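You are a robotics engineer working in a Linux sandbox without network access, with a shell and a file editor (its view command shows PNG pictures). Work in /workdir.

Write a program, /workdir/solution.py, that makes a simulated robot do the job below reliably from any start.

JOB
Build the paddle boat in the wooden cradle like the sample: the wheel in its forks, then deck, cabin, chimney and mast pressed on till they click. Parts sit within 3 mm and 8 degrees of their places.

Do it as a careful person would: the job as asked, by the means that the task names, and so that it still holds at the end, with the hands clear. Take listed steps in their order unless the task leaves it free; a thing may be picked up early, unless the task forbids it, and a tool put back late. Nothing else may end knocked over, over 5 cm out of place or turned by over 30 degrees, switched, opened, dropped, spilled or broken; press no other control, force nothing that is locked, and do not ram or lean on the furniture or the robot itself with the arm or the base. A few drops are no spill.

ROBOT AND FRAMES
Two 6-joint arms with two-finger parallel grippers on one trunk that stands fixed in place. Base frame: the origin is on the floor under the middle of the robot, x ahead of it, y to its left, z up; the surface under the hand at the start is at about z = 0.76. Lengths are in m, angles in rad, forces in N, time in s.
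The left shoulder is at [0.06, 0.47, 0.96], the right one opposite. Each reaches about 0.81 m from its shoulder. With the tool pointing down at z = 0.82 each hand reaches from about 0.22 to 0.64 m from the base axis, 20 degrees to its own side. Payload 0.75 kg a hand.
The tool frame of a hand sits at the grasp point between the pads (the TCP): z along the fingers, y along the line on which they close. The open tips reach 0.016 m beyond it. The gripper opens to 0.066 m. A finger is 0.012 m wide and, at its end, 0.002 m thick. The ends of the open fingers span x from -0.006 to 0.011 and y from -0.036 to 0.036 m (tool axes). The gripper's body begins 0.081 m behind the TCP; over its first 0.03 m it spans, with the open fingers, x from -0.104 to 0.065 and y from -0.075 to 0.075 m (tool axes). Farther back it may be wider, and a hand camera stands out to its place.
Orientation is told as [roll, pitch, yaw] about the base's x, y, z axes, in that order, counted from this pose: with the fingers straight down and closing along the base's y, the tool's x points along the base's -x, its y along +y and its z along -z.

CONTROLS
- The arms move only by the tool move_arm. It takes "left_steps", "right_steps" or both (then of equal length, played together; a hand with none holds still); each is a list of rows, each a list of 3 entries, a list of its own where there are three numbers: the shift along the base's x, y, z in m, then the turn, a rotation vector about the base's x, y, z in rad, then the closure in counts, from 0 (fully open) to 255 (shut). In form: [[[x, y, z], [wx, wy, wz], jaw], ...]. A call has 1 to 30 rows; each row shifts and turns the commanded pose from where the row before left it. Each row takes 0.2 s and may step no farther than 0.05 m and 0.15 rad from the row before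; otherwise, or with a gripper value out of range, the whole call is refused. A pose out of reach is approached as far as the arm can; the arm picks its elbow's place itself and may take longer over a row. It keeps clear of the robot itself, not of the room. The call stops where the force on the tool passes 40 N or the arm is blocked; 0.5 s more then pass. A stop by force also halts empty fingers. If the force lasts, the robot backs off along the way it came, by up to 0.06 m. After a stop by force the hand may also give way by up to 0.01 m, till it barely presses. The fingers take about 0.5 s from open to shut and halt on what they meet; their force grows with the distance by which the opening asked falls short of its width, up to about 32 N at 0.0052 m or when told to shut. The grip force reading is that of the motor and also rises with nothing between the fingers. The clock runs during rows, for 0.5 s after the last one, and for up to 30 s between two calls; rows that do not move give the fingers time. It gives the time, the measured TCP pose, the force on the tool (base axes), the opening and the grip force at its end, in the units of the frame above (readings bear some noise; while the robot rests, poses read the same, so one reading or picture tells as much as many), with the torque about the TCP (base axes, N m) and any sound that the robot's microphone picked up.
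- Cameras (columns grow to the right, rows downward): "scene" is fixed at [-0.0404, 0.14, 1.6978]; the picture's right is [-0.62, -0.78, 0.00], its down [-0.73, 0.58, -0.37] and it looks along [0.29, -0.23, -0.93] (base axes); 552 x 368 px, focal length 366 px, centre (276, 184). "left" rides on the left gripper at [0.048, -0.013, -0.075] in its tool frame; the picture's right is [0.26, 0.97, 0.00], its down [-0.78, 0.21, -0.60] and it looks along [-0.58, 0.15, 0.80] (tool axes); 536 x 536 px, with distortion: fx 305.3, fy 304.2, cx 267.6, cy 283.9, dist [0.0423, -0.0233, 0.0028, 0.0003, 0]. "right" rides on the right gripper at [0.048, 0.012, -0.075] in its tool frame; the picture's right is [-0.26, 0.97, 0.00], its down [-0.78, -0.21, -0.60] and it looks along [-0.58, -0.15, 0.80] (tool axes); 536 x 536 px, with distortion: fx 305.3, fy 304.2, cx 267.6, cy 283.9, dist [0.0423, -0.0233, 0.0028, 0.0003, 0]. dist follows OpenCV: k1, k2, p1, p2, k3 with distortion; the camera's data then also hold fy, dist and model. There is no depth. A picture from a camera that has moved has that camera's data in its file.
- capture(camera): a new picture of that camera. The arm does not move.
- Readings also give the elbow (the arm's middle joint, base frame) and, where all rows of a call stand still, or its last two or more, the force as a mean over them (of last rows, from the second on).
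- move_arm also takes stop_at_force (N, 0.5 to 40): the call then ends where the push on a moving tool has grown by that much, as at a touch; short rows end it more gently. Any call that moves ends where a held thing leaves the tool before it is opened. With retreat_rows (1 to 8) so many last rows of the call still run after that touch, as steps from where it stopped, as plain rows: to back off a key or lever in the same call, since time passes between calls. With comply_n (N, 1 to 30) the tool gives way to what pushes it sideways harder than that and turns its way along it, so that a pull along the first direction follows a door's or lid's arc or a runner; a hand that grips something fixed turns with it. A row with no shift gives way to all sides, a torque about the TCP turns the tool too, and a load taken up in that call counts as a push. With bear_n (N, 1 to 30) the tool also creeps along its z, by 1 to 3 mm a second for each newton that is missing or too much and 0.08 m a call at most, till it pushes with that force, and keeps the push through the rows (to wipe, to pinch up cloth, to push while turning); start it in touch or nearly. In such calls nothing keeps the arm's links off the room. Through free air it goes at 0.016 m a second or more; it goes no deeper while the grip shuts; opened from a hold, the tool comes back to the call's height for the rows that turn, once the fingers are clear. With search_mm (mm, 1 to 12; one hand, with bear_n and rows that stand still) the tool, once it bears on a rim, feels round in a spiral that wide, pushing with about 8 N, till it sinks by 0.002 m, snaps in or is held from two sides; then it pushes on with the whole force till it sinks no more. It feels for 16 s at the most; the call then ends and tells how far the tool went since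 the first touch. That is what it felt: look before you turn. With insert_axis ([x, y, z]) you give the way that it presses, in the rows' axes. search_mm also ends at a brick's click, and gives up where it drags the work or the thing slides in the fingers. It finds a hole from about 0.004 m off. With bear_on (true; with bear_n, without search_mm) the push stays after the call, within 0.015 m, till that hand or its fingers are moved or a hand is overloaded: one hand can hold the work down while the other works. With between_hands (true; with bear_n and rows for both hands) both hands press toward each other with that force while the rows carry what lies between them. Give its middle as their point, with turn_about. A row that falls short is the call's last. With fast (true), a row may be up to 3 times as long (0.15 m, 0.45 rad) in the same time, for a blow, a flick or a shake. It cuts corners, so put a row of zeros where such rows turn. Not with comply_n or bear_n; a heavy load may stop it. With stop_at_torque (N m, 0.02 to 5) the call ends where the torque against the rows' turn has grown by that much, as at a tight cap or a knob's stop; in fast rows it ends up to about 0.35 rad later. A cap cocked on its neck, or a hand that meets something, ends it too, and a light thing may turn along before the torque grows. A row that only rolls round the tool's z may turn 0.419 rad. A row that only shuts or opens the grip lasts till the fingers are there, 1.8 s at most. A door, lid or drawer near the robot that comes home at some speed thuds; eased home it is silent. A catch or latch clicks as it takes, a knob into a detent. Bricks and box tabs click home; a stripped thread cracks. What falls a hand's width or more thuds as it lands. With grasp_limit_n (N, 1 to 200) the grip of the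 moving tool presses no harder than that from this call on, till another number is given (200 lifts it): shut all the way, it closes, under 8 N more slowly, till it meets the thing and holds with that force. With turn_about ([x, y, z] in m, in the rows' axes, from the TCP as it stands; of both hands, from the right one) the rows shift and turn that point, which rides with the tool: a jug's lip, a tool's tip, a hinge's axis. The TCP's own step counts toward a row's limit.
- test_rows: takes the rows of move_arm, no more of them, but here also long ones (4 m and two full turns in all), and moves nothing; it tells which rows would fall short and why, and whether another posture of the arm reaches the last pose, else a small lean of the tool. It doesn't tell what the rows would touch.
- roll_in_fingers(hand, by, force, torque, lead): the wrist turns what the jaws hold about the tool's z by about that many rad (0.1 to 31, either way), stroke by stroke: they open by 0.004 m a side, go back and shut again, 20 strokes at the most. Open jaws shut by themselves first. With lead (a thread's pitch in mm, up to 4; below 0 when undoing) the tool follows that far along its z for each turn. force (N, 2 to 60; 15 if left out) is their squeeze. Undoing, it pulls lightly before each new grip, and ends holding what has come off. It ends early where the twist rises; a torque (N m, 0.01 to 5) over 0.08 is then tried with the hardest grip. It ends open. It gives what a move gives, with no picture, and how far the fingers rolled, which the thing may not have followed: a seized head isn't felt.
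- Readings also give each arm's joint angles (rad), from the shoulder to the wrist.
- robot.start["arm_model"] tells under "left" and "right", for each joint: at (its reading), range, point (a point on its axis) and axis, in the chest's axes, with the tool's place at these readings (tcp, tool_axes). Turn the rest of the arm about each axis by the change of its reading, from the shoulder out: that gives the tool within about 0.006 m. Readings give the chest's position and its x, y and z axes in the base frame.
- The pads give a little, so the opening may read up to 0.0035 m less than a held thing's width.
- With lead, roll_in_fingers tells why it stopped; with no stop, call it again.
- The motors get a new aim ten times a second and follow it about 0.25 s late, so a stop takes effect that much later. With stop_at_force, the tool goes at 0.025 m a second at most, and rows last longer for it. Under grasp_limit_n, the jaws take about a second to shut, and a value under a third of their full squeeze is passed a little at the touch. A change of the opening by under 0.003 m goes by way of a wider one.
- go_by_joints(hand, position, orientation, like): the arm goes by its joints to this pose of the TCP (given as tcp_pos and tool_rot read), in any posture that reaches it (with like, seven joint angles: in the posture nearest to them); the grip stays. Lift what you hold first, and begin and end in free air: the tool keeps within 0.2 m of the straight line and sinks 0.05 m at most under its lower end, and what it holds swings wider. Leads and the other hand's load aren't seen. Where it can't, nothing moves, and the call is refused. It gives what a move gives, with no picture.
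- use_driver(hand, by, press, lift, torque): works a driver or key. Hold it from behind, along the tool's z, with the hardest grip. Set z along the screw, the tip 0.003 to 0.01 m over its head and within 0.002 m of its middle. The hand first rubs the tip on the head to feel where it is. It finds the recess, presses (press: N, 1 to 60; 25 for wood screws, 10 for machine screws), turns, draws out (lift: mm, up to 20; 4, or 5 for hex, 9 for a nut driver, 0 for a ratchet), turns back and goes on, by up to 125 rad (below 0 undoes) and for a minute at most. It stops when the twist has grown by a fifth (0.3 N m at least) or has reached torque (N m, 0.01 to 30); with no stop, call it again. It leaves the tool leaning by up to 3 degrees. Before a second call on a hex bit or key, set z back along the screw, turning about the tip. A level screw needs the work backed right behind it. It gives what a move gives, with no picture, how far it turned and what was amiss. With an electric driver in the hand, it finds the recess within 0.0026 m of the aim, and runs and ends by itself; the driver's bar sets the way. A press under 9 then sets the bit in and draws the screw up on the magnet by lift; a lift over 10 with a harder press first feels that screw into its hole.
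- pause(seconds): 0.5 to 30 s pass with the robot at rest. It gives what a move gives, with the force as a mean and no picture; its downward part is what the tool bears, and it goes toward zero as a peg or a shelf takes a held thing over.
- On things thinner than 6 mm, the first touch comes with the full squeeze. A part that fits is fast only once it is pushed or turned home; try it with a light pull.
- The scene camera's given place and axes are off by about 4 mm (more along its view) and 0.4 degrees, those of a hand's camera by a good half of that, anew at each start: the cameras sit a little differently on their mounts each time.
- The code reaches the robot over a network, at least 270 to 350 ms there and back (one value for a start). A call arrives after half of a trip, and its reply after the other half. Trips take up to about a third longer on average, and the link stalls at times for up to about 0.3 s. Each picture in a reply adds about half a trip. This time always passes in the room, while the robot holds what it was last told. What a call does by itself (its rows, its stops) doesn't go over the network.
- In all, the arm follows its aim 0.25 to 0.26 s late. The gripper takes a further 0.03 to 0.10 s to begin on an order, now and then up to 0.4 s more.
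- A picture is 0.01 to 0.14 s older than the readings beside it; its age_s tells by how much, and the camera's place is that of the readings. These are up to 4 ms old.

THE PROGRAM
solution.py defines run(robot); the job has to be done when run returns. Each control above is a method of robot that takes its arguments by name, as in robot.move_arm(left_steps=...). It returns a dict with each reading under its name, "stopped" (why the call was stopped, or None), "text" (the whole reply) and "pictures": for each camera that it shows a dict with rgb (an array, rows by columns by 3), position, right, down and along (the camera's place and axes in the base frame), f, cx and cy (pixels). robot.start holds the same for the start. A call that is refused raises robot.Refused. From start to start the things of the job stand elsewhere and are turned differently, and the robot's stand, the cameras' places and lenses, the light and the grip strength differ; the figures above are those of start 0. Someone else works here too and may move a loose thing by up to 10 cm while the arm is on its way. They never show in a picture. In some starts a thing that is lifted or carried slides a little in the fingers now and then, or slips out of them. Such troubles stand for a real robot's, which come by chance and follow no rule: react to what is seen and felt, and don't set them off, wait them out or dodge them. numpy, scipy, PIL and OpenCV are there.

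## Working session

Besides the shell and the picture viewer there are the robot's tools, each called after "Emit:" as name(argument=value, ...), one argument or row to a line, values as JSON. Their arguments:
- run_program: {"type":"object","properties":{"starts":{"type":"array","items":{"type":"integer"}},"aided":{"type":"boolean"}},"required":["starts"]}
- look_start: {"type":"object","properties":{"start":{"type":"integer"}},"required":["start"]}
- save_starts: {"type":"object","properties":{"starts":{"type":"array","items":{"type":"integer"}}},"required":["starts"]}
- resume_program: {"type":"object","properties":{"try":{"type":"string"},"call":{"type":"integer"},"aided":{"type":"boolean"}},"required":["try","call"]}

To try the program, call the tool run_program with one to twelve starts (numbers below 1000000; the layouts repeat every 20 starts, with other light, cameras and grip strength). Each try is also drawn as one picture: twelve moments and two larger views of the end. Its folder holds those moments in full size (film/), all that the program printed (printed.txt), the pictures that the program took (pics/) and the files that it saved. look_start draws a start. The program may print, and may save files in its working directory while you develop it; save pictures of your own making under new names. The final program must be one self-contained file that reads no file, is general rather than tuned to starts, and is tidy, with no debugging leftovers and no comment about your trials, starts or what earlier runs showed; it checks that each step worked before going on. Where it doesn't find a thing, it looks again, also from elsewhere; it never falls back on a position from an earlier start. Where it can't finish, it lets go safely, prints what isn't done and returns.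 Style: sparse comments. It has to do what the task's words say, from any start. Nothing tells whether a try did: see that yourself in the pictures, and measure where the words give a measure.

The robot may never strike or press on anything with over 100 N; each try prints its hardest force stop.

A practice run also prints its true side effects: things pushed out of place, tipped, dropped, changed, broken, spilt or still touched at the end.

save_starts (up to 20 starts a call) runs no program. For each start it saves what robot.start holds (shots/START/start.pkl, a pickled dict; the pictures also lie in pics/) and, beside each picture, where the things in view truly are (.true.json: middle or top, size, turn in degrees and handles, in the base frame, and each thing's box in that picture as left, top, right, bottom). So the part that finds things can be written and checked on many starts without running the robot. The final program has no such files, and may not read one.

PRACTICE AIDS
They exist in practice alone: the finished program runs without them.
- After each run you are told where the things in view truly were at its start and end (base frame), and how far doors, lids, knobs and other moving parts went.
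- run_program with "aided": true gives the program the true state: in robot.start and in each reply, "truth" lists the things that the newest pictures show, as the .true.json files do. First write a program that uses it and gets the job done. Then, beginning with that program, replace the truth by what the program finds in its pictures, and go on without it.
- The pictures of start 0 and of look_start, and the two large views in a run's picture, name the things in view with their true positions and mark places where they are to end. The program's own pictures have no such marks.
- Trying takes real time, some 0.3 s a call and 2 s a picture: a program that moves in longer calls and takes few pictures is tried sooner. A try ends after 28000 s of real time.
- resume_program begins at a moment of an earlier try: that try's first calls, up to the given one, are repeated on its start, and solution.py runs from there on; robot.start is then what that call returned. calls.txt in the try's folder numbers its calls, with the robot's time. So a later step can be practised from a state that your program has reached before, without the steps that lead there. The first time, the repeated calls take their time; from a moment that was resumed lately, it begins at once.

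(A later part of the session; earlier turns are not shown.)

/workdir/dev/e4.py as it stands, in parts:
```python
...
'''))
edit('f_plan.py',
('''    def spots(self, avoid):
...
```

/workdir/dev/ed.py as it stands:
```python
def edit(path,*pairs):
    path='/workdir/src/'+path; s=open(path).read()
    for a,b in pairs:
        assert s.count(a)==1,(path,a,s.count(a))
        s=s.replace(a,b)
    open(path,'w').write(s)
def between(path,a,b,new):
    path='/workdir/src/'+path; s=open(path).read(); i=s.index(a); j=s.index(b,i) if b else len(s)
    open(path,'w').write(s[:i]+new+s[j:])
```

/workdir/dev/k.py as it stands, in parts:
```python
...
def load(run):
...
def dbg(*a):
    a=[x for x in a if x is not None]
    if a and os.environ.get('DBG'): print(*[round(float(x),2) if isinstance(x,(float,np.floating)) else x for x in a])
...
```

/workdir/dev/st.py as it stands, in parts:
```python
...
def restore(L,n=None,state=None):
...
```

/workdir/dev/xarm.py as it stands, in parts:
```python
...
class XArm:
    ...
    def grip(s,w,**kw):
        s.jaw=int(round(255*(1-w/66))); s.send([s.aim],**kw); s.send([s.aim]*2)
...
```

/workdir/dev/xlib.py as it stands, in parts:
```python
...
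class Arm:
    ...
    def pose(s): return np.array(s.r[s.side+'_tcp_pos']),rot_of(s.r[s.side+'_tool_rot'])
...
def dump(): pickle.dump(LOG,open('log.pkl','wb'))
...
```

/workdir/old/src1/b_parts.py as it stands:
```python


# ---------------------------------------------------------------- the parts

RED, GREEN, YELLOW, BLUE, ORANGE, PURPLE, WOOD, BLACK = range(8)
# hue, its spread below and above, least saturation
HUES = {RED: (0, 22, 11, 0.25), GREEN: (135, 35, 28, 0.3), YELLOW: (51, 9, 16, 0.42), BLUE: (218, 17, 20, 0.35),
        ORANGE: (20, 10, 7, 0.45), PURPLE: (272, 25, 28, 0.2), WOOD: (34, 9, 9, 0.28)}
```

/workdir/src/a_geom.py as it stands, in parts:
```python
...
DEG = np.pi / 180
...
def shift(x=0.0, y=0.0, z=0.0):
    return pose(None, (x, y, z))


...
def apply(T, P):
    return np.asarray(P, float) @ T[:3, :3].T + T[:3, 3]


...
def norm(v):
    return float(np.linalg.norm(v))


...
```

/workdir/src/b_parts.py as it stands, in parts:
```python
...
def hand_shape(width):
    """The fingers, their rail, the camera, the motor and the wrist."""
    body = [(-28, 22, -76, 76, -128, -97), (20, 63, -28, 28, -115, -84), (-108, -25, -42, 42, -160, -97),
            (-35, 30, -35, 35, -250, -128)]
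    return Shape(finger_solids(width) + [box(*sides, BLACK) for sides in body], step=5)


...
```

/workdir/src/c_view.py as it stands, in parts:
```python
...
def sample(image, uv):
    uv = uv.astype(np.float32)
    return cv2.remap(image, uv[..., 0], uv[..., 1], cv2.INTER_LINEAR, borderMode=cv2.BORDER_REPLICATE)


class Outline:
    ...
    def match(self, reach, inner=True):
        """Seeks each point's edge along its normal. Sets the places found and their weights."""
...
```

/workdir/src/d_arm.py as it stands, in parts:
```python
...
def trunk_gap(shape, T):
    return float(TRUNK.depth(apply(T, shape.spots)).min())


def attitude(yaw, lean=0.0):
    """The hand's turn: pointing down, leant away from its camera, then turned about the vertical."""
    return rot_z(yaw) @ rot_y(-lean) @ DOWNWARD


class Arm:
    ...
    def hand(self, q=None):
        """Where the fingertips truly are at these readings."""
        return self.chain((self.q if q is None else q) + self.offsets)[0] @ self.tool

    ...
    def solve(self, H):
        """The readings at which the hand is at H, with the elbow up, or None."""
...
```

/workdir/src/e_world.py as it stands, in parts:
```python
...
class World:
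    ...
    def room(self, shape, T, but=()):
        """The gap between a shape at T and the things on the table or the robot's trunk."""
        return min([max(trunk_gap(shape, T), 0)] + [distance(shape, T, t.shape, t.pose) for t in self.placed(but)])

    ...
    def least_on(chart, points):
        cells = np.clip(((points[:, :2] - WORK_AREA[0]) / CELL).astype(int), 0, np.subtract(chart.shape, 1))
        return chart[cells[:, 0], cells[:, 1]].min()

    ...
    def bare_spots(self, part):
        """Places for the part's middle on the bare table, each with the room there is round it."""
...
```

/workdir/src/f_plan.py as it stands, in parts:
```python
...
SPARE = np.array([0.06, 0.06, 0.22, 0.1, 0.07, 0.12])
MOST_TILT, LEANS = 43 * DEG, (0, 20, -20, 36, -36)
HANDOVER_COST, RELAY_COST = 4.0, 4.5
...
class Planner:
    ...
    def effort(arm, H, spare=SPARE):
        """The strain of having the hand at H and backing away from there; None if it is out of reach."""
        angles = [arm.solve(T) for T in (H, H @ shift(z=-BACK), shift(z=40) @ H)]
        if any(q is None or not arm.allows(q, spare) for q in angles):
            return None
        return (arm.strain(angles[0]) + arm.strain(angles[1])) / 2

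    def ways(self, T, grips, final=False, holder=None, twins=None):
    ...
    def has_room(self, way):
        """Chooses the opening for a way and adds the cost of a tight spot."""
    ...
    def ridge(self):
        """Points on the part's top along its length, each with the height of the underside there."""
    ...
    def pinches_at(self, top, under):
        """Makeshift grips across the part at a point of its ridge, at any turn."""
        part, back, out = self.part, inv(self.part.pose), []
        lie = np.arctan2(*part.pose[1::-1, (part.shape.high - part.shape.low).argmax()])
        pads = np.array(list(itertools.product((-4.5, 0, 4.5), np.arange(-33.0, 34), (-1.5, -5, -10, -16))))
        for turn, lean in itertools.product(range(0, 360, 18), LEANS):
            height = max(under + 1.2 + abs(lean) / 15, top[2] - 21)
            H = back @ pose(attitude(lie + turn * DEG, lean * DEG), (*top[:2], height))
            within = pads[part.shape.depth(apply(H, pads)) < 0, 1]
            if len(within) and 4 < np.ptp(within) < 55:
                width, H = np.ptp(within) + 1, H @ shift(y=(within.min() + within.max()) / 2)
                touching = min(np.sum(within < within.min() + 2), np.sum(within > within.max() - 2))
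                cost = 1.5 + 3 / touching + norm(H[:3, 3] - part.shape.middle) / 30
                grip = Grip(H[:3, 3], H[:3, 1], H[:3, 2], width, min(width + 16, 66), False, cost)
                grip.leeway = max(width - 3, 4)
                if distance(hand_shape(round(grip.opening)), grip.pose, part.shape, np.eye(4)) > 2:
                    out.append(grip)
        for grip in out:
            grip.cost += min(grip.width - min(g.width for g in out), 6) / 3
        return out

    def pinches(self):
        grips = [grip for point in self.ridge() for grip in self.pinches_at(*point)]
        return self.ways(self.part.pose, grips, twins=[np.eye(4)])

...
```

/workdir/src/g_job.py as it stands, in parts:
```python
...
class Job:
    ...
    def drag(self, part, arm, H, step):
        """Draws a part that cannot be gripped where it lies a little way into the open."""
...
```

View /workdir/pics/z.png

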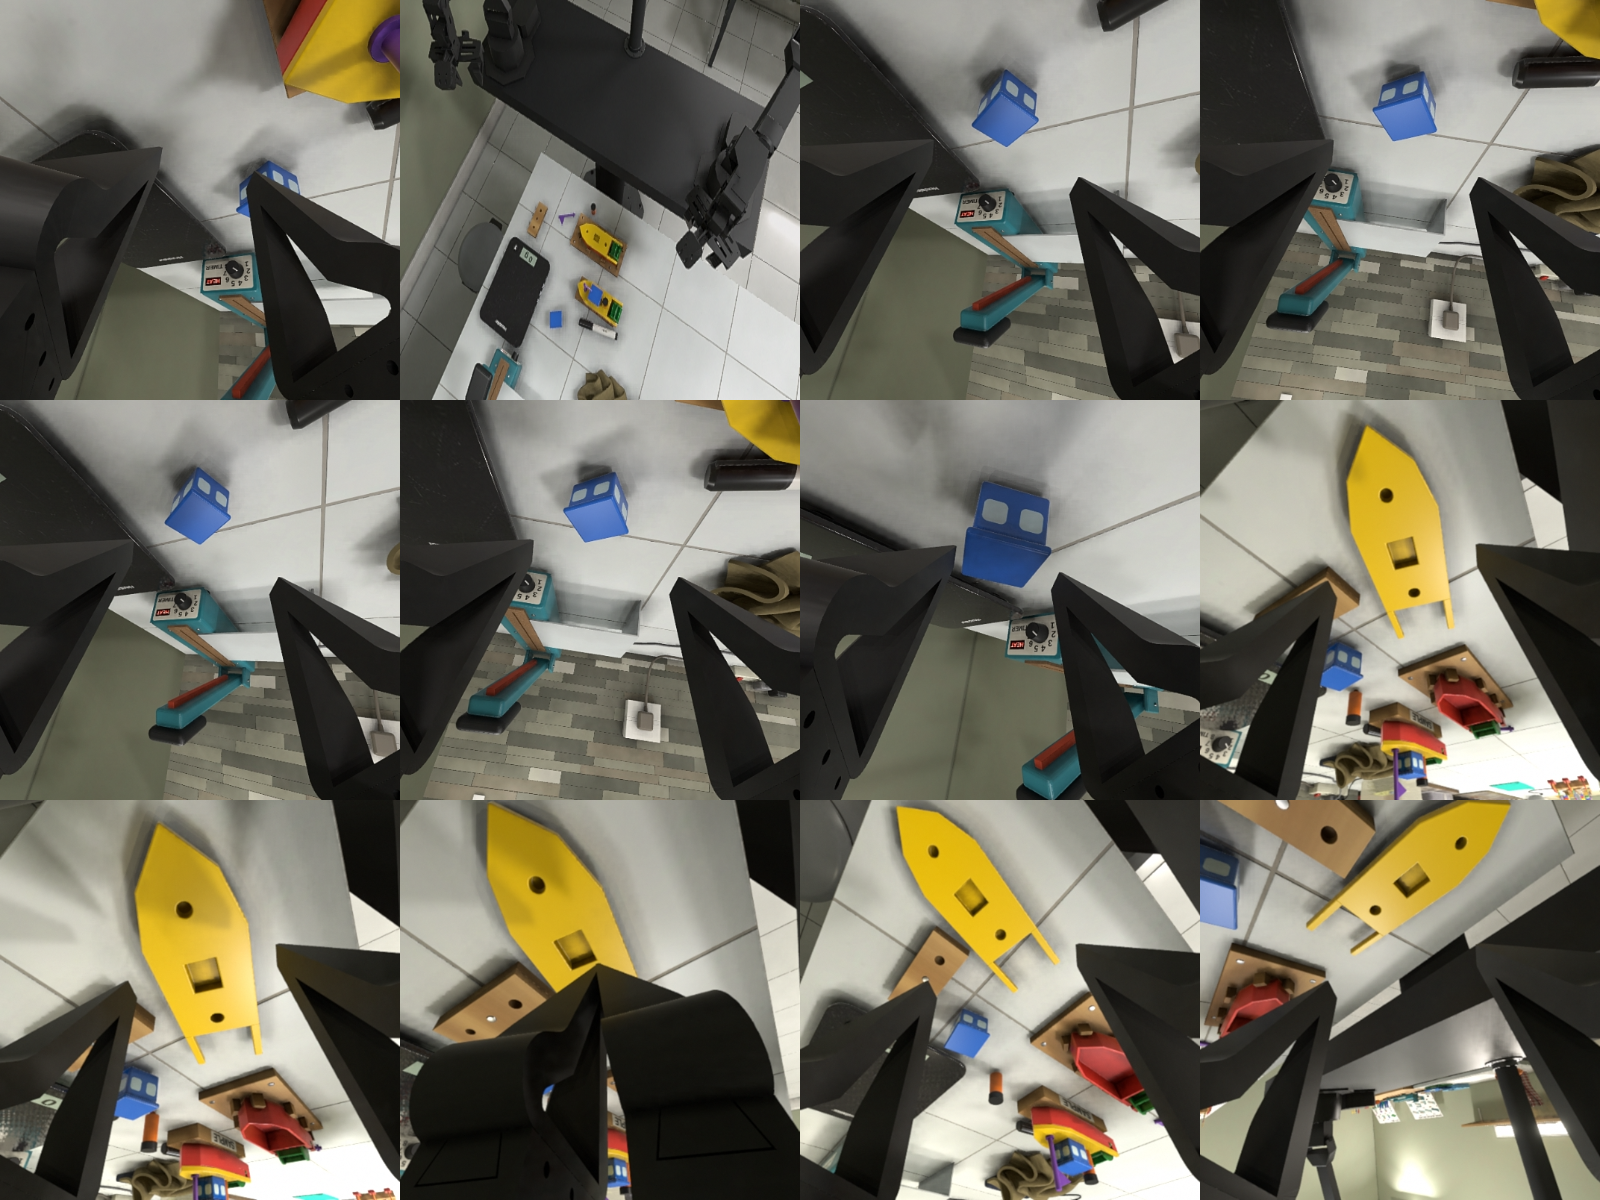

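```bash
cd /workdir/dev; ls; sed -n '/# -------- room/,/def viewpoint/p' ../src/e_world.py; sed -n '/def views_of/,$p' ../src/e_world.py; python - <<'E'
import pickle,glob
c=0;n=0
for f in glob.glob('/workdir/runs/07*/log.pkl'):
    L=pickle.load(open(f,'rb'))
    for name,k,r in L['log']:
        if name=='capture':
            n+=1
            if n==1: print(r.keys())
            if r.get('heard'): c+=1; print(f,r['heard'])
print(n,c)
E
```

```text
a_.py
b_.py
cal1.py
cal2.py
cc.py
core.py
cradle.pkl
deck.pkl
e1.py
e2.py
e3.py
e4.py
e5.py
e6.py
ed.py
err1.py
exp_tail.py
final.sh
fing.pkl
fing0.py
fing1.py
fing2.pkl
fing2.py
fit1.py
fit2.py
fit3.py
fit4.py
fit5.py
fr1.py
fr2.py
fr3.py
fr4.py
fr5.py
hs.py
hull.pkl
k.py
kin.py
log.py
m1.py
m2.py
m3.py
m4.py
m5.py
m6.py
m7.py
m8.py
m9.py
mk.sh
models.py
obs.pkl
old.py
ortho.py
parts.pkl
plot.py
probe_sol.py
resume.py
rp.py
runup.py
runup2.py
sh.py
sheet.py
st.py
t1.py
t10.py
t11.py
t12.py
t13.py
t14.py
t15.py
t16.py
t17.py
t18.py
t19.py
t2.py
t20.py
t21.py
t22.py
t23.py
t24.py
t25.py
t26.py
t27.py
t28.py
t29.py
t3.py
t30.py
t31.py
t4.py
t40.py
t41.py
t42.py
t43.py
t44.py
t45.py
t46.py
t47.py
t5.py
t6.py
t7.py
t8.py
t9.py
x3.py
xarm.py
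xlib.py
xm.sh
zoom.py
    # -------- room

    def room(self, shape, T, but=()):
        """The gap between a shape at T and the things on the table or the robot's trunk."""
        return min([max(trunk_gap(shape, T), 0)] + [distance(shape, T, t.shape, t.pose) for t in self.placed(but)])

    def on_cradle(self, part):
        """Whether a loose part lies where the boat is to be built."""
        if part.pose is None or part.in_place:
            return False
        return distance(part.shape, part.pose, BERTH, self.cradle.pose) < 1

    def note_table(self, views):
        """Maps the bare table: what is pale in the views and lies among the things that stand on it."""
        size = ((WORK_AREA[1] - WORK_AREA[0]) / CELL).astype(int)
        cells = np.stack(np.meshgrid(*map(np.arange, size), indexing="ij"), -1)
        ground = np.dstack([WORK_AREA[0] + CELL * cells, np.full(size, TABLE)])
        pale, seen = np.zeros(size), np.zeros(size)
        for view in views:
            uv = view.pixels(ground)
            free = view.within(uv) & (sample(view.blind, uv) == 0)
            hsv = sample(view.hsv, uv)
            pale += free & (hsv[..., 1] < 0.22) & (hsv[..., 2] > 0.4)
            seen += free
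        feet = np.concatenate([apply(t.pose, t.shape.corners) for t in self.placed()])
        self.feet = np.r_[self.feet, feet[:, 1::-1]]
        among, known = np.zeros(size, np.uint8), np.zeros(size, np.uint8)
        cv2.fillConvexPoly(among, cv2.convexHull(((self.feet - WORK_AREA[0, ::-1]) / CELL).astype(np.int32)), 1)
        for thing in self.placed():
            corners = (apply(thing.pose, thing.shape.corners)[:, :2] - WORK_AREA[0]) / CELL
            cv2.fillConvexPoly(known, cv2.convexHull(corners[:, ::-1].astype(np.int32)), 1)
        bare = cv2.medianBlur(((pale > 0.4 * seen) | (grown(known, 12 / CELL) > 0)).astype(np.uint8), 5)
        self.uncluttered = cv2.distanceTransform(bare, cv2.DIST_L2, 3) * CELL
        self.table = cv2.distanceTransform(bare & grown(among, 10 / CELL), cv2.DIST_L2, 3) * CELL

    @staticmethod
    def least_on(chart, points):
        cells = np.clip(((points[:, :2] - WORK_AREA[0]) / CELL).astype(int), 0, np.subtract(chart.shape, 1))
        return chart[cells[:, 0], cells[:, 1]].min()

    def is_bare(self, part, T):
        return self.least_on(self.table, apply(T, part.shape.corners)) > 8 and self.room(part.shape, T, [part]) > 12

    def bare_spots(self, part):
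        """Places for the part's middle on the bare table, each with the room there is round it."""
        out, least = [], min(part.shape.high - part.shape.low) / 2 + 14
        others = self.placed([part])
        for x, y in itertools.product(*(np.arange(*WORK_AREA[:, k], 25.0) for k in (0, 1))):
            spare = min(self.least_on(self.table, np.array([[x, y]])), TRUNK.depth([(x, y, TABLE)])[0] - 35)
            for t in others if spare > least else ():
                local = apply(inv(t.pose), (x, y, TABLE + 8))
                spare = min(spare, norm(local - np.clip(local, t.shape.low, t.shape.high)))
            if spare > least:
                out.append((x, y, spare - least))
        return out

    def gaps(self, arm, H, opening, but=()):
        """The gaps from the hand at H, with what it holds, to the things and the other hand, and to the table."""
        shapes = [(hand_shape(round(opening)), H)] + ([(arm.held.shape, H @ arm.grip)] if arm.held else [])
        other = self.other(arm)
        theirs = [(hand_shape(round(other.width)), other.hand())]
        theirs += [(other.held.shape, other.hand() @ other.grip)] if other.held else []
        least = min(min([self.room(s, T, but)] + [distance(s, T, *o) for o in theirs]) for s, T in shapes)
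        return least, min(apply(T, s.corners)[:, 2].min() for s, T in shapes) - TABLE

    def other(self, arm):
        return self.arms[1 - self.arms.index(arm)]

    def route(self, arm, goal, opening):
        """Readings through which the arm gets to the goal with room to spare, as low as it can."""
        def spare(q):
            things, table = self.gaps(arm, arm.hand(q), opening)
            return min(things, table - 18)

        start = arm.q
        ends = [(arm.hand(q)[:3, 3], spare(q) - 1.5) for q in (start, goal)]

        def clear(a, b, margin):
            step = gap(arm.hand(a), arm.hand(b))
            n = int(norm(step[:3]) / (margin + 1) + norm(step[3:]) / 0.15) + 2
            for k in sorted(range(1, n + 1), key=lambda k: abs(k - n / 2)):
                q = a + (b - a) * k / n
                tip = arm.hand(q)[:3, 3]
                if spare(q) < min([margin] + [least + max(norm(tip - p) - 10, 0) * margin / 70 for p, least in ends]):
                    return False
            return True

        def risen(q):
            H = arm.hand(q)
            ups = [q + k * LIFT for k in (0.06, 0.12, 0.2, 0.3, 0.42)]
            ups += [arm.solve(shift(z=z) @ H) for z in (45, 100)]
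            ups += [arm.solve(shift(0, aside * arm.sign, 40) @ H @ shift(z=-50)) for aside in (0, 70)]
            return [q] + [up for up in ups if up is not None and arm.allows(up)]

        ups = sorted(itertools.product(risen(start), risen(goal)), key=lambda ab: sum(arm.hand(q)[2, 3] for q in ab))
        for margin in (17, 7):
            upright = functools.cache(lambda a, b: a == b or clear(np.array(a), np.array(b), margin))
            for a, b in ups:
                if upright(tuple(start), tuple(a)) and upright(tuple(b), tuple(goal)) and clear(a, b, margin):
                    return [leg for leg in ((start, a), (a, b), (b, goal)) if norm(leg[0] - leg[1]) > 1e-6]
        return None

    def travel(self, arm, H, opening=None):
        goal = arm.solve(H)
        legs = None if goal is None else self.route(arm, goal, max(arm.width, opening or 0))
        if legs is None:
            raise Trouble("there is no free way for the hand")
        if opening is not None:
            arm.jaw = jaw_counts(opening)
        arm.follow([q for a, b in legs for q in arm.eased(a, b, 30 if arm.held else 40)] or [goal])

    def park(self, arm):
        H = pose(attitude(-0.5 * arm.sign), (300, 400 * arm.sign, TABLE + 230))
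        if norm(arm.hand()[:3, 3] - H[:3, 3]) > 40:
            self.travel(arm, H, None if arm.held else 66)

    def viewpoint(self, arm, point, reach, before=(), but=(), spread=False, leans=(-30, -15, 0, 15, 30)):
    def views_of(self, arm, point, reach, count, but=(), spread=False, before=()):
        self.park(self.other(arm))
        poses, views = list(before), []
        for _ in range(count):
            H = self.viewpoint(arm, point, reach, poses, but, spread)
            if H is not None:
                self.travel(arm, H, 66)
                poses.append(H)
                views.append(arm.view())
        return views

    def nearest_arm(self, point):
        return min(self.arms, key=lambda a: norm(point - a.shoulder) + 1000 * (a.held is not None))
dict_keys(['stopped', 'text', 'taken', 'pictures'])
4218 0
```

```bash
cd /workdir/dev; cat > t2.py <<'E'
from st import *
L=pickle.load(open('/workdir/runs/074_start9131/log.pkl','rb'))
job=restore(L,66); W=job.world; part=W.cabin
P=Planner(W,part)
for w in P.ways(part.pose,part.grips)+P.pinches():
    print(w.arm.side,np.round(w.hand[:3,2],2),np.round(w.hand[:3,0],2),round(w.grip.width),round(w.grip.opening),[round(W.room(hand_shape(round(w.grip.opening)),w.hand@shift(z=-d),[part]),1) for d in (0,12,30,55)],np.round(w.arm.solve(w.hand),2).tolist())
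print('sample',W.sample.pose[:3,3])
middle=part.middle()
spots = [np.array([x, y, middle[2]]) for x, y, spare in W.bare_spots(part) if spare > 8]
print([p[:2].tolist() for p in sorted(spots, key=lambda p: norm(p - middle))[:25]])
top=P.ridge()[0][0]
for turn,lean in itertools.product(range(0,360,30),(20,36,50,-20,-36,-50)):
    H=pose(attitude(turn*DEG,lean*DEG),top)
    for arm in W.arms:
        if P.effort(arm,H) is not None: print(arm.side,turn,lean,round(W.room(hand_shape(0),H,[part]),1),[round(W.room(hand_shape(0),shift(*s)@H,[part]),1) for s in ((-25,-25,0),(-35,-35,0),(-15,-45,0))],[P.effort(arm,shift(*s)@H) is not None for s in ((-25,-25,0),(-35,-35,0),(-15,-45,0))])
E
python t2.py; sed -n '/^class Grip/,$p' ../src/b_parts.py
```

```text
left [ 0.33 -0.55 -0.77] [-0.39  0.66 -0.64] 32 54 [0.0, 0.0, 0.0, 0.0] [0.56, 0.98, 1.06, 0.6, 0.51, -0.93]
left [ 0.33 -0.55 -0.77] [-0.39  0.66 -0.64] 32 54 [0.0, 0.0, 0.0, 0.0] [0.56, 0.98, 1.06, 0.6, 0.51, -0.93]
left [ 0.33 -0.55 -0.77] [ 0.39 -0.66  0.64] 32 54 [0.0, 0.0, 0.0, 0.0] [0.56, 0.97, 1.1, 0.64, 0.48, 2.17]
left [ 0.33 -0.55 -0.77] [ 0.39 -0.66  0.64] 32 54 [0.0, 0.0, 0.0, 0.0] [0.56, 0.97, 1.1, 0.64, 0.48, 2.17]
left [ 0.26 -0.43 -0.87] [ 0.45 -0.74  0.5 ] 32 54 [0.0, 0.0, 0.0, 0.0] [0.58, 1.04, 0.87, 0.31, 0.73, 2.5]
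left [ 0.26 -0.43 -0.87] [ 0.45 -0.74  0.5 ] 32 54 [0.0, 0.0, 0.0, 0.0] [0.58, 1.04, 0.87, 0.31, 0.73, 2.5]
left [ 0.3  -0.5  -0.81] [-0.42  0.69 -0.59] 31 47 [0.0, 0.0, 0.0, 1.3] [0.57, 1.0, 0.98, 0.45, 0.6, -0.78]
left [ 0.3  -0.5  -0.81] [-0.42  0.69 -0.59] 31 47 [0.0, 0.0, 0.0, 0.0] [0.56, 0.98, 1.04, 0.48, 0.57, -0.81]
left [ 0.3  -0.5  -0.81] [ 0.42 -0.69  0.59] 31 47 [0.0, 0.0, 0.0, 0.0] [0.57, 0.99, 1.02, 0.48, 0.57, 2.33]
left [ 0.3  -0.5  -0.81] [ 0.42 -0.69  0.59] 31 47 [0.0, 0.0, 0.0, 0.0] [0.56, 0.96, 1.08, 0.5, 0.55, 2.3]
left [ 0.3  -0.5  -0.81] [-0.42  0.69 -0.59] 31 47 [0.8, 0.9, 0.0, 4.2] [0.58, 1.04, 0.91, 0.43, 0.62, -0.75]
left [ 0.3  -0.5  -0.81] [ 0.42 -0.69  0.59] 31 47 [0.0, 0.0, 0.0, 0.0] [0.57, 1.02, 0.96, 0.45, 0.6, 2.37]
left [ 0.44 -0.39 -0.81] [-0.61  0.53 -0.59] 36 52 [0.0, 0.0, 0.0, 0.0] [0.63, 0.93, 1.13, 0.13, 0.42, -0.21]
left [ 0.44 -0.39 -0.81] [-0.61  0.53 -0.59] 37 53 [0.0, 0.0, 0.0, 0.0] [0.64, 0.96, 1.07, 0.11, 0.44, -0.19]
left [ 0.54 -0.23 -0.81] [-0.74  0.32 -0.59] 45 61 [0.0, 0.0, 0.0, 0.0] [0.71, 1.0, 0.99, -0.33, 0.52, 0.5]
left [ 0.54 -0.23 -0.81] [-0.74  0.32 -0.59] 44 60 [0.0, 0.0, 0.0, 0.0] [0.71, 0.97, 1.05, -0.34, 0.49, 0.52]
left [ 0.54 -0.23 -0.81] [-0.74  0.32 -0.59] 39 55 [0.0, 0.0, 0.0, 0.0] [0.71, 0.94, 1.1, -0.36, 0.46, 0.54]
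left [ 0.44 -0.39 -0.81] [-0.61  0.53 -0.59] 38 54 [0.0, 0.0, 0.0, 0.0] [0.64, 0.99, 1.01, 0.1, 0.47, -0.17]
left [ 0.59 -0.05 -0.81] [ 0.81 -0.07  0.59] 47 63 [0.0, 0.2, 0.0, 0.0] [0.78, 1.04, 0.93, -0.59, 0.69, -2.12]
left [ 0.54 -0.23 -0.81] [ 0.74 -0.32  0.59] 45 61 [0.0, 0.0, 0.0, 0.0] [0.71, 0.98, 1.03, -0.35, 0.49, -2.61]
left [ 0.54 -0.23 -0.81] [ 0.74 -0.32  0.59] 44 60 [0.0, 0.0, 0.0, 0.0] [0.71, 0.96, 1.08, -0.37, 0.46, -2.59]
left [ 0.59 -0.05 -0.81] [-0.81  0.07 -0.59] 45 61 [0.0, 0.0, 0.0, 0.0] [0.78, 1.03, 0.92, -0.58, 0.7, 1.01]
left [ 0.54 -0.23 -0.81] [ 0.74 -0.32  0.59] 39 55 [0.0, 0.0, 0.0, 3.2] [0.71, 0.93, 1.14, -0.38, 0.44, -2.58]
left [ 0.59 -0.05 -0.81] [ 0.81 -0.07  0.59] 45 61 [0.0, 0.0, 0.0, 0.0] [0.78, 1.02, 0.95, -0.6, 0.68, -2.1]
sample [500.01 182.47 780.5 ]
[[520.0, 30.0], [495.0, 55.0], [495.0, 30.0], [470.0, 55.0], [470.0, 30.0], [470.0, 5.0], [445.0, -20.0], [445.0, -45.0], [495.0, 305.0], [420.0, 255.0], [470.0, 305.0], [520.0, 330.0], [420.0, 280.0], [395.0, 255.0], [495.0, 330.0], [445.0, 305.0], [470.0, 330.0], [320.0, -45.0], [320.0, -70.0], [320.0, -95.0], [320.0, -120.0], [320.0, -145.0]]
left 0 50 0.0 [5.6, 15.4, 19.0] [True, True, False]
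left 120 -36 0.0 [0.0, 0.0, 0.0] [True, True, True]
left 120 -50 0.0 [0.0, 0.0, 0.0] [False, False, False]
left 180 -36 5.1 [5.6, 15.3, 25.2] [True, True, False]
left 180 -50 0.0 [0.0, 0.0, 5.2] [True, True, False]
left 300 36 2.7 [0.0, 0.0, 10.5] [True, True, True]
left 300 50 0.0 [0.0, 0.0, 0.0] [False, False, False]
left 330 36 0.0 [3.6, 8.4, 11.3] [True, True, True]
class Grip:
    """A way to hold a part: the hand's pose in the part's frame and the opening to come with."""

    def __init__(self, point, closing, coming, width, opening, fits, cost=0.0):
        y, z = unit(closing), unit(coming)
        self.pose = pose(np.c_[cross(y, z), y, z], point)
        self.width, self.opening, self.fits, self.cost = width, opening, fits, cost
        self.leeway = 3.5 + 0.05 * width


def grips_about(closing, degrees, point, width, opening, fits, beyond=0.0, cost=0.0):
    """Grips from above the part, tilted about the closing line, with the camera on either side."""
    out = []
    for a in degrees:
        coming = rot(unit(closing) * a * DEG) @ -UP
        tips = np.array(point, float) + beyond * coming
        out += [Grip(tips, s * np.array(closing), coming, width, opening, fits, cost) for s in (1, -1)]
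    return out


X, Y = np.eye(3)[:2]
TILTS = (0, 10, -10, 20, -20, 30, -30, 40, -40)
UNDER = (180, 160, -160, 140, -140)
ASIDE = (90, -90, 70, -70, 110, -110)


def hull_grips():
    out = grips_about(Y, TILTS, (-3, 0, 15), 53.1, 66, True)
    for x in (-25, 20):
        out += grips_about(Y, UNDER, (x, 0, 13), 53.1, 66, False)
        out += grips_about(Y, (0, 20, -20), (x, 0, 15), 53.1, 66, False)
        out += [Grip((x, s * 17, 13.8), k * UP, -s * Y, 27, 46, False, 1) for s in (1, -1) for k in (1, -1)]
    return out


def boat_grips():
    return [g for x in (0, -20, 20) for g in grips_about(Y, TILTS[:7], (x, 0, 17), 53.1, 66, True, cost=abs(x) / 30)]


def deck_grips():
    out = []
    for x in (0, -25, 22):
        out += grips_about(Y, TILTS, (x, 0, -4.3), 53.1, 66, True, cost=abs(x) / 50)
        out += grips_about(Y, UNDER, (x, 0, -1.8), 53.1, 66, False)
    return out


def wheel_grips():
    return [Grip((-13, 0, 0), UP, X, 33.8, 50, True)] + grips_about(Y, (0, 25), (0, 0, 10), 37, 58, False)


def cabin_grips():
    out = []
    for closing, width, cost in ((Y, 31.6, 0), (X, 36, 0.2)):
        out += grips_about(closing, TILTS, (0, 0, 9), width, width + 22, True, cost=cost)
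        out += grips_about(closing, ASIDE + UNDER + (55, -55), (0, 0, 11), width - 0.5, width + 22, False)
    return out


def chimney_grips():
    out = grips_about(Y, (0, 10, 20, 30, 40), (0, 0, 21), 17.4, 40, True)
    for z, cost in ((10, 0), (22, 0.4)):
        out += grips_about(Y, (90, 70, 110), (0, 0, z), 17.4, 36, False, beyond=4, cost=cost)
    return out + grips_about(Y, (180, 160), (0, 0, 12), 17.4, 40, False)


def mast_grips():
    out = grips_about(Y, TILTS[:7], (0, 0, 48), 6, 26, True)
    for a in range(0, 180, 6):
        for z, cost in ((21, 0), (14.5, 0.4), (27, 0.3), (31, 0.7)):
            out += grips_about(rot_z(a * DEG) @ X, ASIDE[:4], (0, 0, z), 6, 22, False, beyond=2.6, cost=cost)
    return out


class Thing:
    """Something on the table. downs are the directions in its own frame in which it can lie."""

    def __init__(self, name, shape, colours, downs=(-UP,), home=None, grips=(), spins=1, ends=1):
        self.name, self.shape, self.colours = name, shape, colours
        self.rests = [turn_onto(unit(d), -UP) for d in downs]
        self.home, self.grips = home, grips
        self.twins = [pose(rot_x(np.pi * e) @ rot_z(2 * np.pi * k / spins)) for e in range(ends) for k in range(spins)]
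        self.round = spins > 2
        self.pose = None
        self.stay = None
        self.in_place = self.clicked = False
        self.tried, self.dead_ends, self.misses = [], [], 0

    def middle(self, T=None):
        return apply(self.pose if T is None else T, self.shape.middle)

    def note_try(self, held, T):
        self.tried.append((held, self.middle(T)))

    def note_pick(self):
        self.tried = [(held, np.full(3, np.inf)) for held, _ in self.tried]
        self.clicked, self.misses = False, 0

    def doubt(self, held, T):
        """The cost of a hand's pose in the thing's frame that was tried in vain, above all with the thing at T."""
        return sum(2 if norm(place - self.middle(T)) < 15 else 0.2 for S, place in self.tried
                   if norm(S[:3, 3] - held[:3, 3]) < 5 and abs(S[:3, 1] @ held[:3, 1]) > 0.9)

    def resting(self, R, x, y, level):
        """The pose with this turn in which its middle is over x, y and it stands on the level."""
        middle = R @ self.shape.middle
        return pose(R, (x - middle[0], y - middle[1], level - (self.shape.corners @ R[2]).min()))


def make_parts():
    """The parts in the order in which they are fitted."""
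    on_deck = [shift(x, 0, DECK_TOP + z) for x, z in ((0, 0), (CABIN_X, 0.4), (CHIMNEY_X, 0), (MAST_X, 0))]
    cabin_downs = (-UP, UP, (1, 0, -0.08), (0, 1, -0.08), (0.58, 0, -0.81), (0, 0.6, -0.8))
    mast_downs = [(-np.sin(a * DEG), np.cos(a * DEG), 0.04) for a in (6, 174, -40, -90, -140, 35, 145)]
    mast_downs.append((-0.917, 0, -0.4))
    return [
        Thing("hull", hull_shape(), [RED], (-UP, UP, Y, -Y), np.eye(4), hull_grips()),
        Thing("wheel", wheel_shape(), [GREEN], (X, (0.54, 0, -0.84)),
              pose(rot_x(np.pi / 2), (SLOT_X, 0, SLOT_Z + 2.4)), wheel_grips(), 36, 2),
        Thing("deck", deck_shape(), [YELLOW], (-UP, UP), on_deck[0], deck_grips()),
        Thing("cabin", cabin_shape(), [BLUE], cabin_downs, on_deck[1], cabin_grips(), 2),
        Thing("chimney", chimney_shape(), [ORANGE, BLACK], (-UP, (1, 0, -0.016), UP), on_deck[2],
              chimney_grips(), 24),
        Thing("mast", mast_shape(), [PURPLE], mast_downs, on_deck[3], mast_grips())]


def sample_shape(parts):
    stand = Shape([box(-70.7, 70.7, -27.6, 27.6, -20.5, 0, WOOD)])
    return joined([(p.shape, p.home) for p in parts] + [(stand, np.eye(4))], 2.5)
```

```bash
cd /workdir/dev; cat > mc.py <<'E'
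"""moves the part that is next by up to 10 cm; keeps the cases with no ordinary grip"""
from st import *
import sys
rng=np.random.default_rng(int(sys.argv[2])); hard=[]; total=0
for d in sorted(glob.glob('/workdir/runs/'+sys.argv[1])):
    L=pickle.load(open(d+'/log.pkl','rb'))
    firsts={}
    for line in open(d+'/dbg.txt'):
        m=__import__('re').match(r'\[\d+/(\d+)\] (\w+) (left|right)',line)
        if m: firsts.setdefault(m[2],int(m[1]))
    for name,n in firsts.items():
        if name=='boat': continue
        job=restore(L,n); W=job.world; part=next(p for p in W.parts if p.name==name); T0=part.pose; P=Planner(W,part)
        for k in range(40):
            a=rng.uniform(0,2*np.pi); T=shift(*(rng.uniform(30,100)*np.array([np.cos(a),np.sin(a),0])))@T0
            c=apply(T,part.shape.corners)
            if W.room(part.shape,T,[part])<4 or W.least_on(W.uncluttered,c)<3: continue
            total+=1; part.pose=T
            if not any(P.has_room(w) for w in P.ways(T,part.grips)): hard.append((d,n,name,T))
    print(d,total,len(hard),flush=True)
pickle.dump((total,hard),open(f'hard{sys.argv[2]}.pkl','wb'))
E
export OMP_NUM_THREADS=1; time (python mc.py '073*' 1 > /tmp/mc1.txt 2>&1 & python mc.py '074*' 2 > /tmp/mc2.txt 2>&1; wait); tail -n 2 /tmp/mc1.txt /tmp/mc2.txt
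```

```text
==> /tmp/mc1.txt <==
/workdir/runs/073_start9111 984 40
/workdir/runs/073_start9116 1075 40

==> /tmp/mc2.txt <==
/workdir/runs/074_start9136 938 22
/workdir/runs/074_start9138 1026 22
real	1m34.366s
user	2m52.288s
sys	0m6.731s
```

```bash
cd /workdir/dev; cat > mc2.py <<'E'
from st import *
import sys
total,hard=pickle.load(open(f'hard{sys.argv[1]}.pkl','rb')); cache={}
for d,n,name,T in hard:
    if (d,n) not in cache: cache={(d,n):restore(pickle.load(open(d+'/log.pkl','rb')),n)}
    W=cache[d,n].world; part=next(p for p in W.parts if p.name==name); part.pose=T; P=Planner(W,part); t=time.time()
    ok=sum(P.has_room(w) for w in P.pinches()); t1=time.time()-t
    dr=None if ok else P.drag() is not None
    m=part.middle()
    print(d[-4:],name,m[:2].round(),'reach',round(min(norm(m[:2]-a.shoulder[:2]) for a in W.arms)),'slab',round(trunk_gap(part.shape,T)),'room',round(W.room(part.shape,T,[part])),'rel sample',(m-W.sample.pose[:3,3])[:2].round(),'pinches',ok,'drag',dr,'t',round(t1,1),round(time.time()-t,1),flush=True)
E
export OMP_NUM_THREADS=1; time (python mc2.py 1 > /tmp/mc1.txt 2>&1 & python mc2.py 2 > /tmp/mc2.txt 2>&1; wait); cat /tmp/mc1.txt /tmp/mc2.txt
```

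```text
9100 deck [ 226. -179.] reach 335 slab 8 room 5 rel sample [-225. -202.] pinches 0 drag True t 0.7 1.2
9100 deck [ 226. -189.] reach 326 slab 8 room 5 rel sample [-225. -212.] pinches 0 drag True t 0.4 0.8
9101 mast [537. -16.] reach 658 slab 327 room 6 rel sample [ -15. -138.] pinches 16 drag None t 0.8 0.8
9101 mast [525. -32.] reach 639 slab 315 room 17 rel sample [ -27. -154.] pinches 37 drag None t 0.7 0.7
9101 mast [509. -40.] reach 622 slab 299 room 13 rel sample [ -43. -162.] pinches 87 drag None t 1.1 1.1
9101 chimney [598.  42.] reach 687 slab 404 room 10 rel sample [ 46. -79.] pinches 0 drag False t 0.2 0.6
9101 chimney [610.  -2.] reach 723 slab 417 room 30 rel sample [  58. -123.] pinches 0 drag False t 0.1 0.7
9101 chimney [668. -41.] reach 744 slab 474 room 83 rel sample [ 116. -163.] pinches 0 drag False t 0.2 0.5
9101 chimney [637. -41.] reach 719 slab 443 room 68 rel sample [  85. -163.] pinches 0 drag False t 0.1 0.5
9101 chimney [656. -22.] reach 745 slab 462 room 62 rel sample [ 104. -144.] pinches 0 drag False t 0.1 0.5
9101 chimney [599.  22.] reach 701 slab 405 room 21 rel sample [  47. -100.] pinches 0 drag False t 0.2 0.8
9101 chimney [647. -34.] reach 731 slab 454 room 67 rel sample [  95. -156.] pinches 0 drag False t 0.2 0.5
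9101 chimney [656. -67.] reach 719 slab 462 room 100 rel sample [ 104. -189.] pinches 0 drag False t 0.1 0.5
9101 chimney [614.   3.] reach 724 slab 421 room 30 rel sample [  62. -118.] pinches 0 drag False t 0.2 0.8
9101 chimney [594.  60.] reach 674 slab 401 room 6 rel sample [ 43. -62.] pinches 0 drag False t 0.3 0.6
9101 chimney [673. -33.] reach 753 slab 479 room 80 rel sample [ 121. -155.] pinches 0 drag False t 0.1 0.5
9101 chimney [678. -28.] reach 760 slab 484 room 80 rel sample [ 126. -150.] pinches 0 drag False t 0.1 0.5
9101 chimney [622.   2.] reach 731 slab 428 room 30 rel sample [  70. -120.] pinches 0 drag False t 0.2 0.6
9101 chimney [654. -49.] reach 728 slab 460 room 83 rel sample [ 102. -171.] pinches 0 drag False t 0.2 0.5
9101 chimney [593.  24.] reach 695 slab 399 room 19 rel sample [ 41. -98.] pinches 0 drag False t 0.2 0.7
9109 deck [ 242. -205.] reach 321 slab 30 room 20 rel sample [-219. -235.] pinches 25 drag None t 0.5 0.5
9109 deck [ 243. -231.] reach 301 slab 31 room 19 rel sample [-218. -261.] pinches 31 drag None t 0.6 0.6
9109 deck [ 237. -232.] reach 297 slab 25 room 25 rel sample [-224. -262.] pinches 17 drag None t 0.5 0.5
9109 deck [ 235. -223.] reach 303 slab 23 room 23 rel sample [-226. -253.] pinches 10 drag None t 0.4 0.4
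9109 deck [ 241. -250.] reach 285 slab 29 room 29 rel sample [-220. -280.] pinches 27 drag None t 0.4 0.4
9109 deck [ 238. -213.] reach 313 slab 26 room 23 rel sample [-223. -243.] pinches 19 drag None t 0.5 0.5
9111 cabin [575.  44.] reach 668 slab 365 room 36 rel sample [  73. -141.] pinches 2 drag None t 0.3 0.3
9111 cabin [602.  80.] reach 668 slab 393 room 30 rel sample [ 101. -104.] pinches 0 drag False t 0.3 0.8
9111 cabin [600.  72.] reach 670 slab 390 room 30 rel sample [  98. -112.] pinches 0 drag False t 0.2 0.7
9111 cabin [508.  74.] reach 598 slab 298 room 5 rel sample [   6. -110.] pinches 2 drag None t 0.3 0.3
9111 cabin [569.  45.] reach 663 slab 360 room 32 rel sample [  68. -139.] pinches 5 drag None t 0.3 0.3
9111 cabin [610.  52.] reach 691 slab 400 room 48 rel sample [ 109. -132.] pinches 0 drag True t 0.2 0.5
9111 cabin [568.  45.] reach 662 slab 358 room 33 rel sample [  67. -139.] pinches 5 drag None t 0.3 0.3
9111 cabin [612.  98.] reach 666 slab 402 room 30 rel sample [111. -86.] pinches 0 drag False t 0.2 0.7
9111 cabin [612.  96.] reach 667 slab 402 room 30 rel sample [111. -88.] pinches 0 drag False t 0.2 0.7
9111 cabin [572.  57.] reach 658 slab 362 room 30 rel sample [  70. -127.] pinches 0 drag True t 0.3 0.5
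9111 cabin [629.  79.] reach 690 slab 419 room 42 rel sample [ 127. -105.] pinches 1 drag None t 0.2 0.2
9111 cabin [588. 112.] reach 638 slab 378 room 19 rel sample [ 86. -72.] pinches 0 drag False t 0.2 0.7
9111 cabin [587.  44.] reach 678 slab 378 room 42 rel sample [  86. -140.] pinches 1 drag None t 0.2 0.2
9111 cabin [582. 127.] reach 625 slab 372 room 19 rel sample [ 80. -57.] pinches 0 drag True t 0.3 0.6
9125 deck [ 231. -233.] reach 293 slab 18 room 18 rel sample [-216. -259.] pinches 6 drag None t 0.6 0.6
9125 deck [ 238. -232.] reach 298 slab 25 room 22 rel sample [-209. -258.] pinches 10 drag None t 0.4 0.4
9125 deck [ 236. -194.] reach 327 slab 22 room 6 rel sample [-211. -220.] pinches 9 drag None t 0.3 0.3
9125 deck [ 239. -216.] reach 311 slab 25 room 6 rel sample [-208. -242.] pinches 12 drag None t 0.4 0.4
9125 deck [ 237. -235.] reach 294 slab 23 room 23 rel sample [-210. -262.] pinches 10 drag None t 0.4 0.4
9126 cabin [528. -82.] reach 608 slab 318 room 7 rel sample [  22. -108.] pinches 29 drag None t 0.5 0.5
9126 cabin [588. -36.] reach 684 slab 378 room 18 rel sample [ 82. -62.] pinches 0 drag True t 0.2 0.5
9129 deck [ 240. -280.] reach 262 slab 28 room 28 rel sample [-220. -308.] pinches 23 drag None t 0.6 0.6
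9131 hull [495. 301.] reach 466 slab 232 room 5 rel sample [ -5. 119.] pinches 14 drag None t 0.6 0.6
9131 deck [223. -95.] reach 409 slab 12 room 12 rel sample [-277. -277.] pinches 5 drag None t 0.5 0.5
9131 deck [236. -91.] reach 418 slab 25 room 25 rel sample [-264. -273.] pinches 20 drag None t 0.4 0.4
9131 deck [ 239. -166.] reach 353 slab 28 room 28 rel sample [-261. -348.] pinches 24 drag None t 0.4 0.4
9131 deck [ 239. -115.] reach 397 slab 27 room 27 rel sample [-261. -298.] pinches 24 drag None t 0.4 0.4
9131 deck [ 235. -151.] reach 364 slab 24 room 24 rel sample [-265. -333.] pinches 18 drag None t 0.3 0.3
9131 cabin [560.  17.] reach 675 slab 350 room 53 rel sample [  60. -166.] pinches 7 drag None t 0.4 0.4
9131 cabin [597.  32.] reach 693 slab 387 room 56 rel sample [  97. -151.] pinches 1 drag None t 0.3 0.3
9131 cabin [590.  44.] reach 680 slab 380 room 42 rel sample [  90. -138.] pinches 1 drag None t 0.2 0.2
9131 cabin [600.  31.] reach 696 slab 390 room 59 rel sample [ 100. -152.] pinches 0 drag True t 0.2 0.4
9131 cabin [592.  52.] reach 677 slab 382 room 38 rel sample [  92. -131.] pinches 0 drag True t 0.3 0.5
9131 cabin [559.  19.] reach 673 slab 349 room 52 rel sample [  59. -164.] pinches 5 drag None t 0.3 0.3
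9131 cabin [557.  25.] reach 668 slab 348 room 46 rel sample [  57. -158.] pinches 2 drag None t 0.3 0.3
9133 cabin [553. -22.] reach 666 slab 342 room 13 rel sample [  46. -100.] pinches 12 drag None t 0.3 0.3
real	0m29.452s
user	0m41.728s
sys	0m1.018s
```

```bash
cd /workdir/dev; cp -r ../src ../keep/src074; python - <<'E'
from ed import *
edit('f_plan.py',
("MOST_TILT, LEANS = 43 * DEG, (0, 20, -20, 36, -36)","MOST_TILT, LEANS = 43 * DEG, (0, 18, -18, 27, -27, 35, -35, 42, -42)"),
("""        for turn, lean in itertools.product(range(0, 360, 18), LEANS):
            height = max(under + 1.2 + abs(lean) / 15, top[2] - 21)
""","""        depths = (21, 12) if top[2] - under > 25 else (21,)
        for turn, lean, depth in itertools.product(range(0, 360, 18), LEANS, depths):
            height = max(under + 1.2 + abs(lean) / 15, top[2] - depth)
"""))
E
export OMP_NUM_THREADS=1; time (python mc2.py 1 > /tmp/mc1.txt 2>&1 & python mc2.py 2 > /tmp/mc2.txt 2>&1; wait); cat /tmp/mc1.txt /tmp/mc2.txt | grep -E "chimney|cabin"
```

```text
9101 chimney [598.  42.] reach 687 slab 404 room 10 rel sample [ 46. -79.] pinches 0 drag False t 0.8 2.2
9101 chimney [610.  -2.] reach 723 slab 417 room 30 rel sample [  58. -123.] pinches 0 drag False t 0.8 2.2
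9101 chimney [668. -41.] reach 744 slab 474 room 83 rel sample [ 116. -163.] pinches 0 drag False t 0.6 1.3
9101 chimney [637. -41.] reach 719 slab 443 room 68 rel sample [  85. -163.] pinches 0 drag False t 0.6 1.9
9101 chimney [656. -22.] reach 745 slab 462 room 62 rel sample [ 104. -144.] pinches 0 drag False t 0.7 1.7
9101 chimney [599.  22.] reach 701 slab 405 room 21 rel sample [  47. -100.] pinches 0 drag False t 0.9 2.2
9101 chimney [647. -34.] reach 731 slab 454 room 67 rel sample [  95. -156.] pinches 0 drag False t 0.8 1.9
9101 chimney [656. -67.] reach 719 slab 462 room 100 rel sample [ 104. -189.] pinches 0 drag False t 0.8 1.9
9101 chimney [614.   3.] reach 724 slab 421 room 30 rel sample [  62. -118.] pinches 0 drag False t 0.8 2.0
9101 chimney [594.  60.] reach 674 slab 401 room 6 rel sample [ 43. -62.] pinches 0 drag False t 1.0 1.9
9101 chimney [673. -33.] reach 753 slab 479 room 80 rel sample [ 121. -155.] pinches 0 drag False t 0.7 1.4
9101 chimney [678. -28.] reach 760 slab 484 room 80 rel sample [ 126. -150.] pinches 0 drag False t 0.7 1.3
9101 chimney [622.   2.] reach 731 slab 428 room 30 rel sample [  70. -120.] pinches 0 drag False t 0.7 1.8
9101 chimney [654. -49.] reach 728 slab 460 room 83 rel sample [ 102. -171.] pinches 0 drag False t 0.6 1.5
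9101 chimney [593.  24.] reach 695 slab 399 room 19 rel sample [ 41. -98.] pinches 0 drag False t 0.9 2.1
9111 cabin [575.  44.] reach 668 slab 365 room 36 rel sample [  73. -141.] pinches 28 drag None t 1.4 1.4
9111 cabin [602.  80.] reach 668 slab 393 room 30 rel sample [ 101. -104.] pinches 7 drag None t 1.1 1.1
9111 cabin [600.  72.] reach 670 slab 390 room 30 rel sample [  98. -112.] pinches 5 drag None t 1.0 1.0
9111 cabin [508.  74.] reach 598 slab 298 room 5 rel sample [   6. -110.] pinches 24 drag None t 1.7 1.7
9111 cabin [569.  45.] reach 663 slab 360 room 32 rel sample [  68. -139.] pinches 31 drag None t 1.2 1.2
9111 cabin [610.  52.] reach 691 slab 400 room 48 rel sample [ 109. -132.] pinches 1 drag None t 0.7 0.7
9111 cabin [568.  45.] reach 662 slab 358 room 33 rel sample [  67. -139.] pinches 31 drag None t 1.2 1.2
9111 cabin [612.  98.] reach 666 slab 402 room 30 rel sample [111. -86.] pinches 4 drag None t 0.7 0.7
9111 cabin [612.  96.] reach 667 slab 402 room 30 rel sample [111. -88.] pinches 5 drag None t 0.7 0.7
9111 cabin [572.  57.] reach 658 slab 362 room 30 rel sample [  70. -127.] pinches 8 drag None t 0.7 0.7
9111 cabin [629.  79.] reach 690 slab 419 room 42 rel sample [ 127. -105.] pinches 6 drag None t 0.7 0.7
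9111 cabin [588. 112.] reach 638 slab 378 room 19 rel sample [ 86. -72.] pinches 1 drag None t 0.9 0.9
9111 cabin [587.  44.] reach 678 slab 378 room 42 rel sample [  86. -140.] pinches 11 drag None t 0.8 0.8
9111 cabin [582. 127.] reach 625 slab 372 room 19 rel sample [ 80. -57.] pinches 5 drag None t 0.8 0.8
9126 cabin [528. -82.] reach 608 slab 318 room 7 rel sample [  22. -108.] pinches 119 drag None t 2.7 2.7
9126 cabin [588. -36.] reach 684 slab 378 room 18 rel sample [ 82. -62.] pinches 14 drag None t 1.0 1.0
9131 cabin [560.  17.] reach 675 slab 350 room 53 rel sample [  60. -166.] pinches 46 drag None t 2.0 2.0
9131 cabin [597.  32.] reach 693 slab 387 room 56 rel sample [  97. -151.] pinches 3 drag None t 0.9 0.9
9131 cabin [590.  44.] reach 680 slab 380 room 42 rel sample [  90. -138.] pinches 7 drag None t 1.0 1.0
9131 cabin [600.  31.] reach 696 slab 390 room 59 rel sample [ 100. -152.] pinches 3 drag None t 0.8 0.8
9131 cabin [592.  52.] reach 677 slab 382 room 38 rel sample [  92. -131.] pinches 5 drag None t 0.9 0.9
9131 cabin [559.  19.] reach 673 slab 349 room 52 rel sample [  59. -164.] pinches 47 drag None t 1.8 1.8
9131 cabin [557.  25.] reach 668 slab 348 room 46 rel sample [  57. -158.] pinches 32 drag None t 1.5 1.5
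9133 cabin [553. -22.] reach 666 slab 342 room 13 rel sample [  46. -100.] pinches 45 drag None t 1.4 1.4
real	1m5.560s
user	1m33.164s
sys	0m1.153s
```

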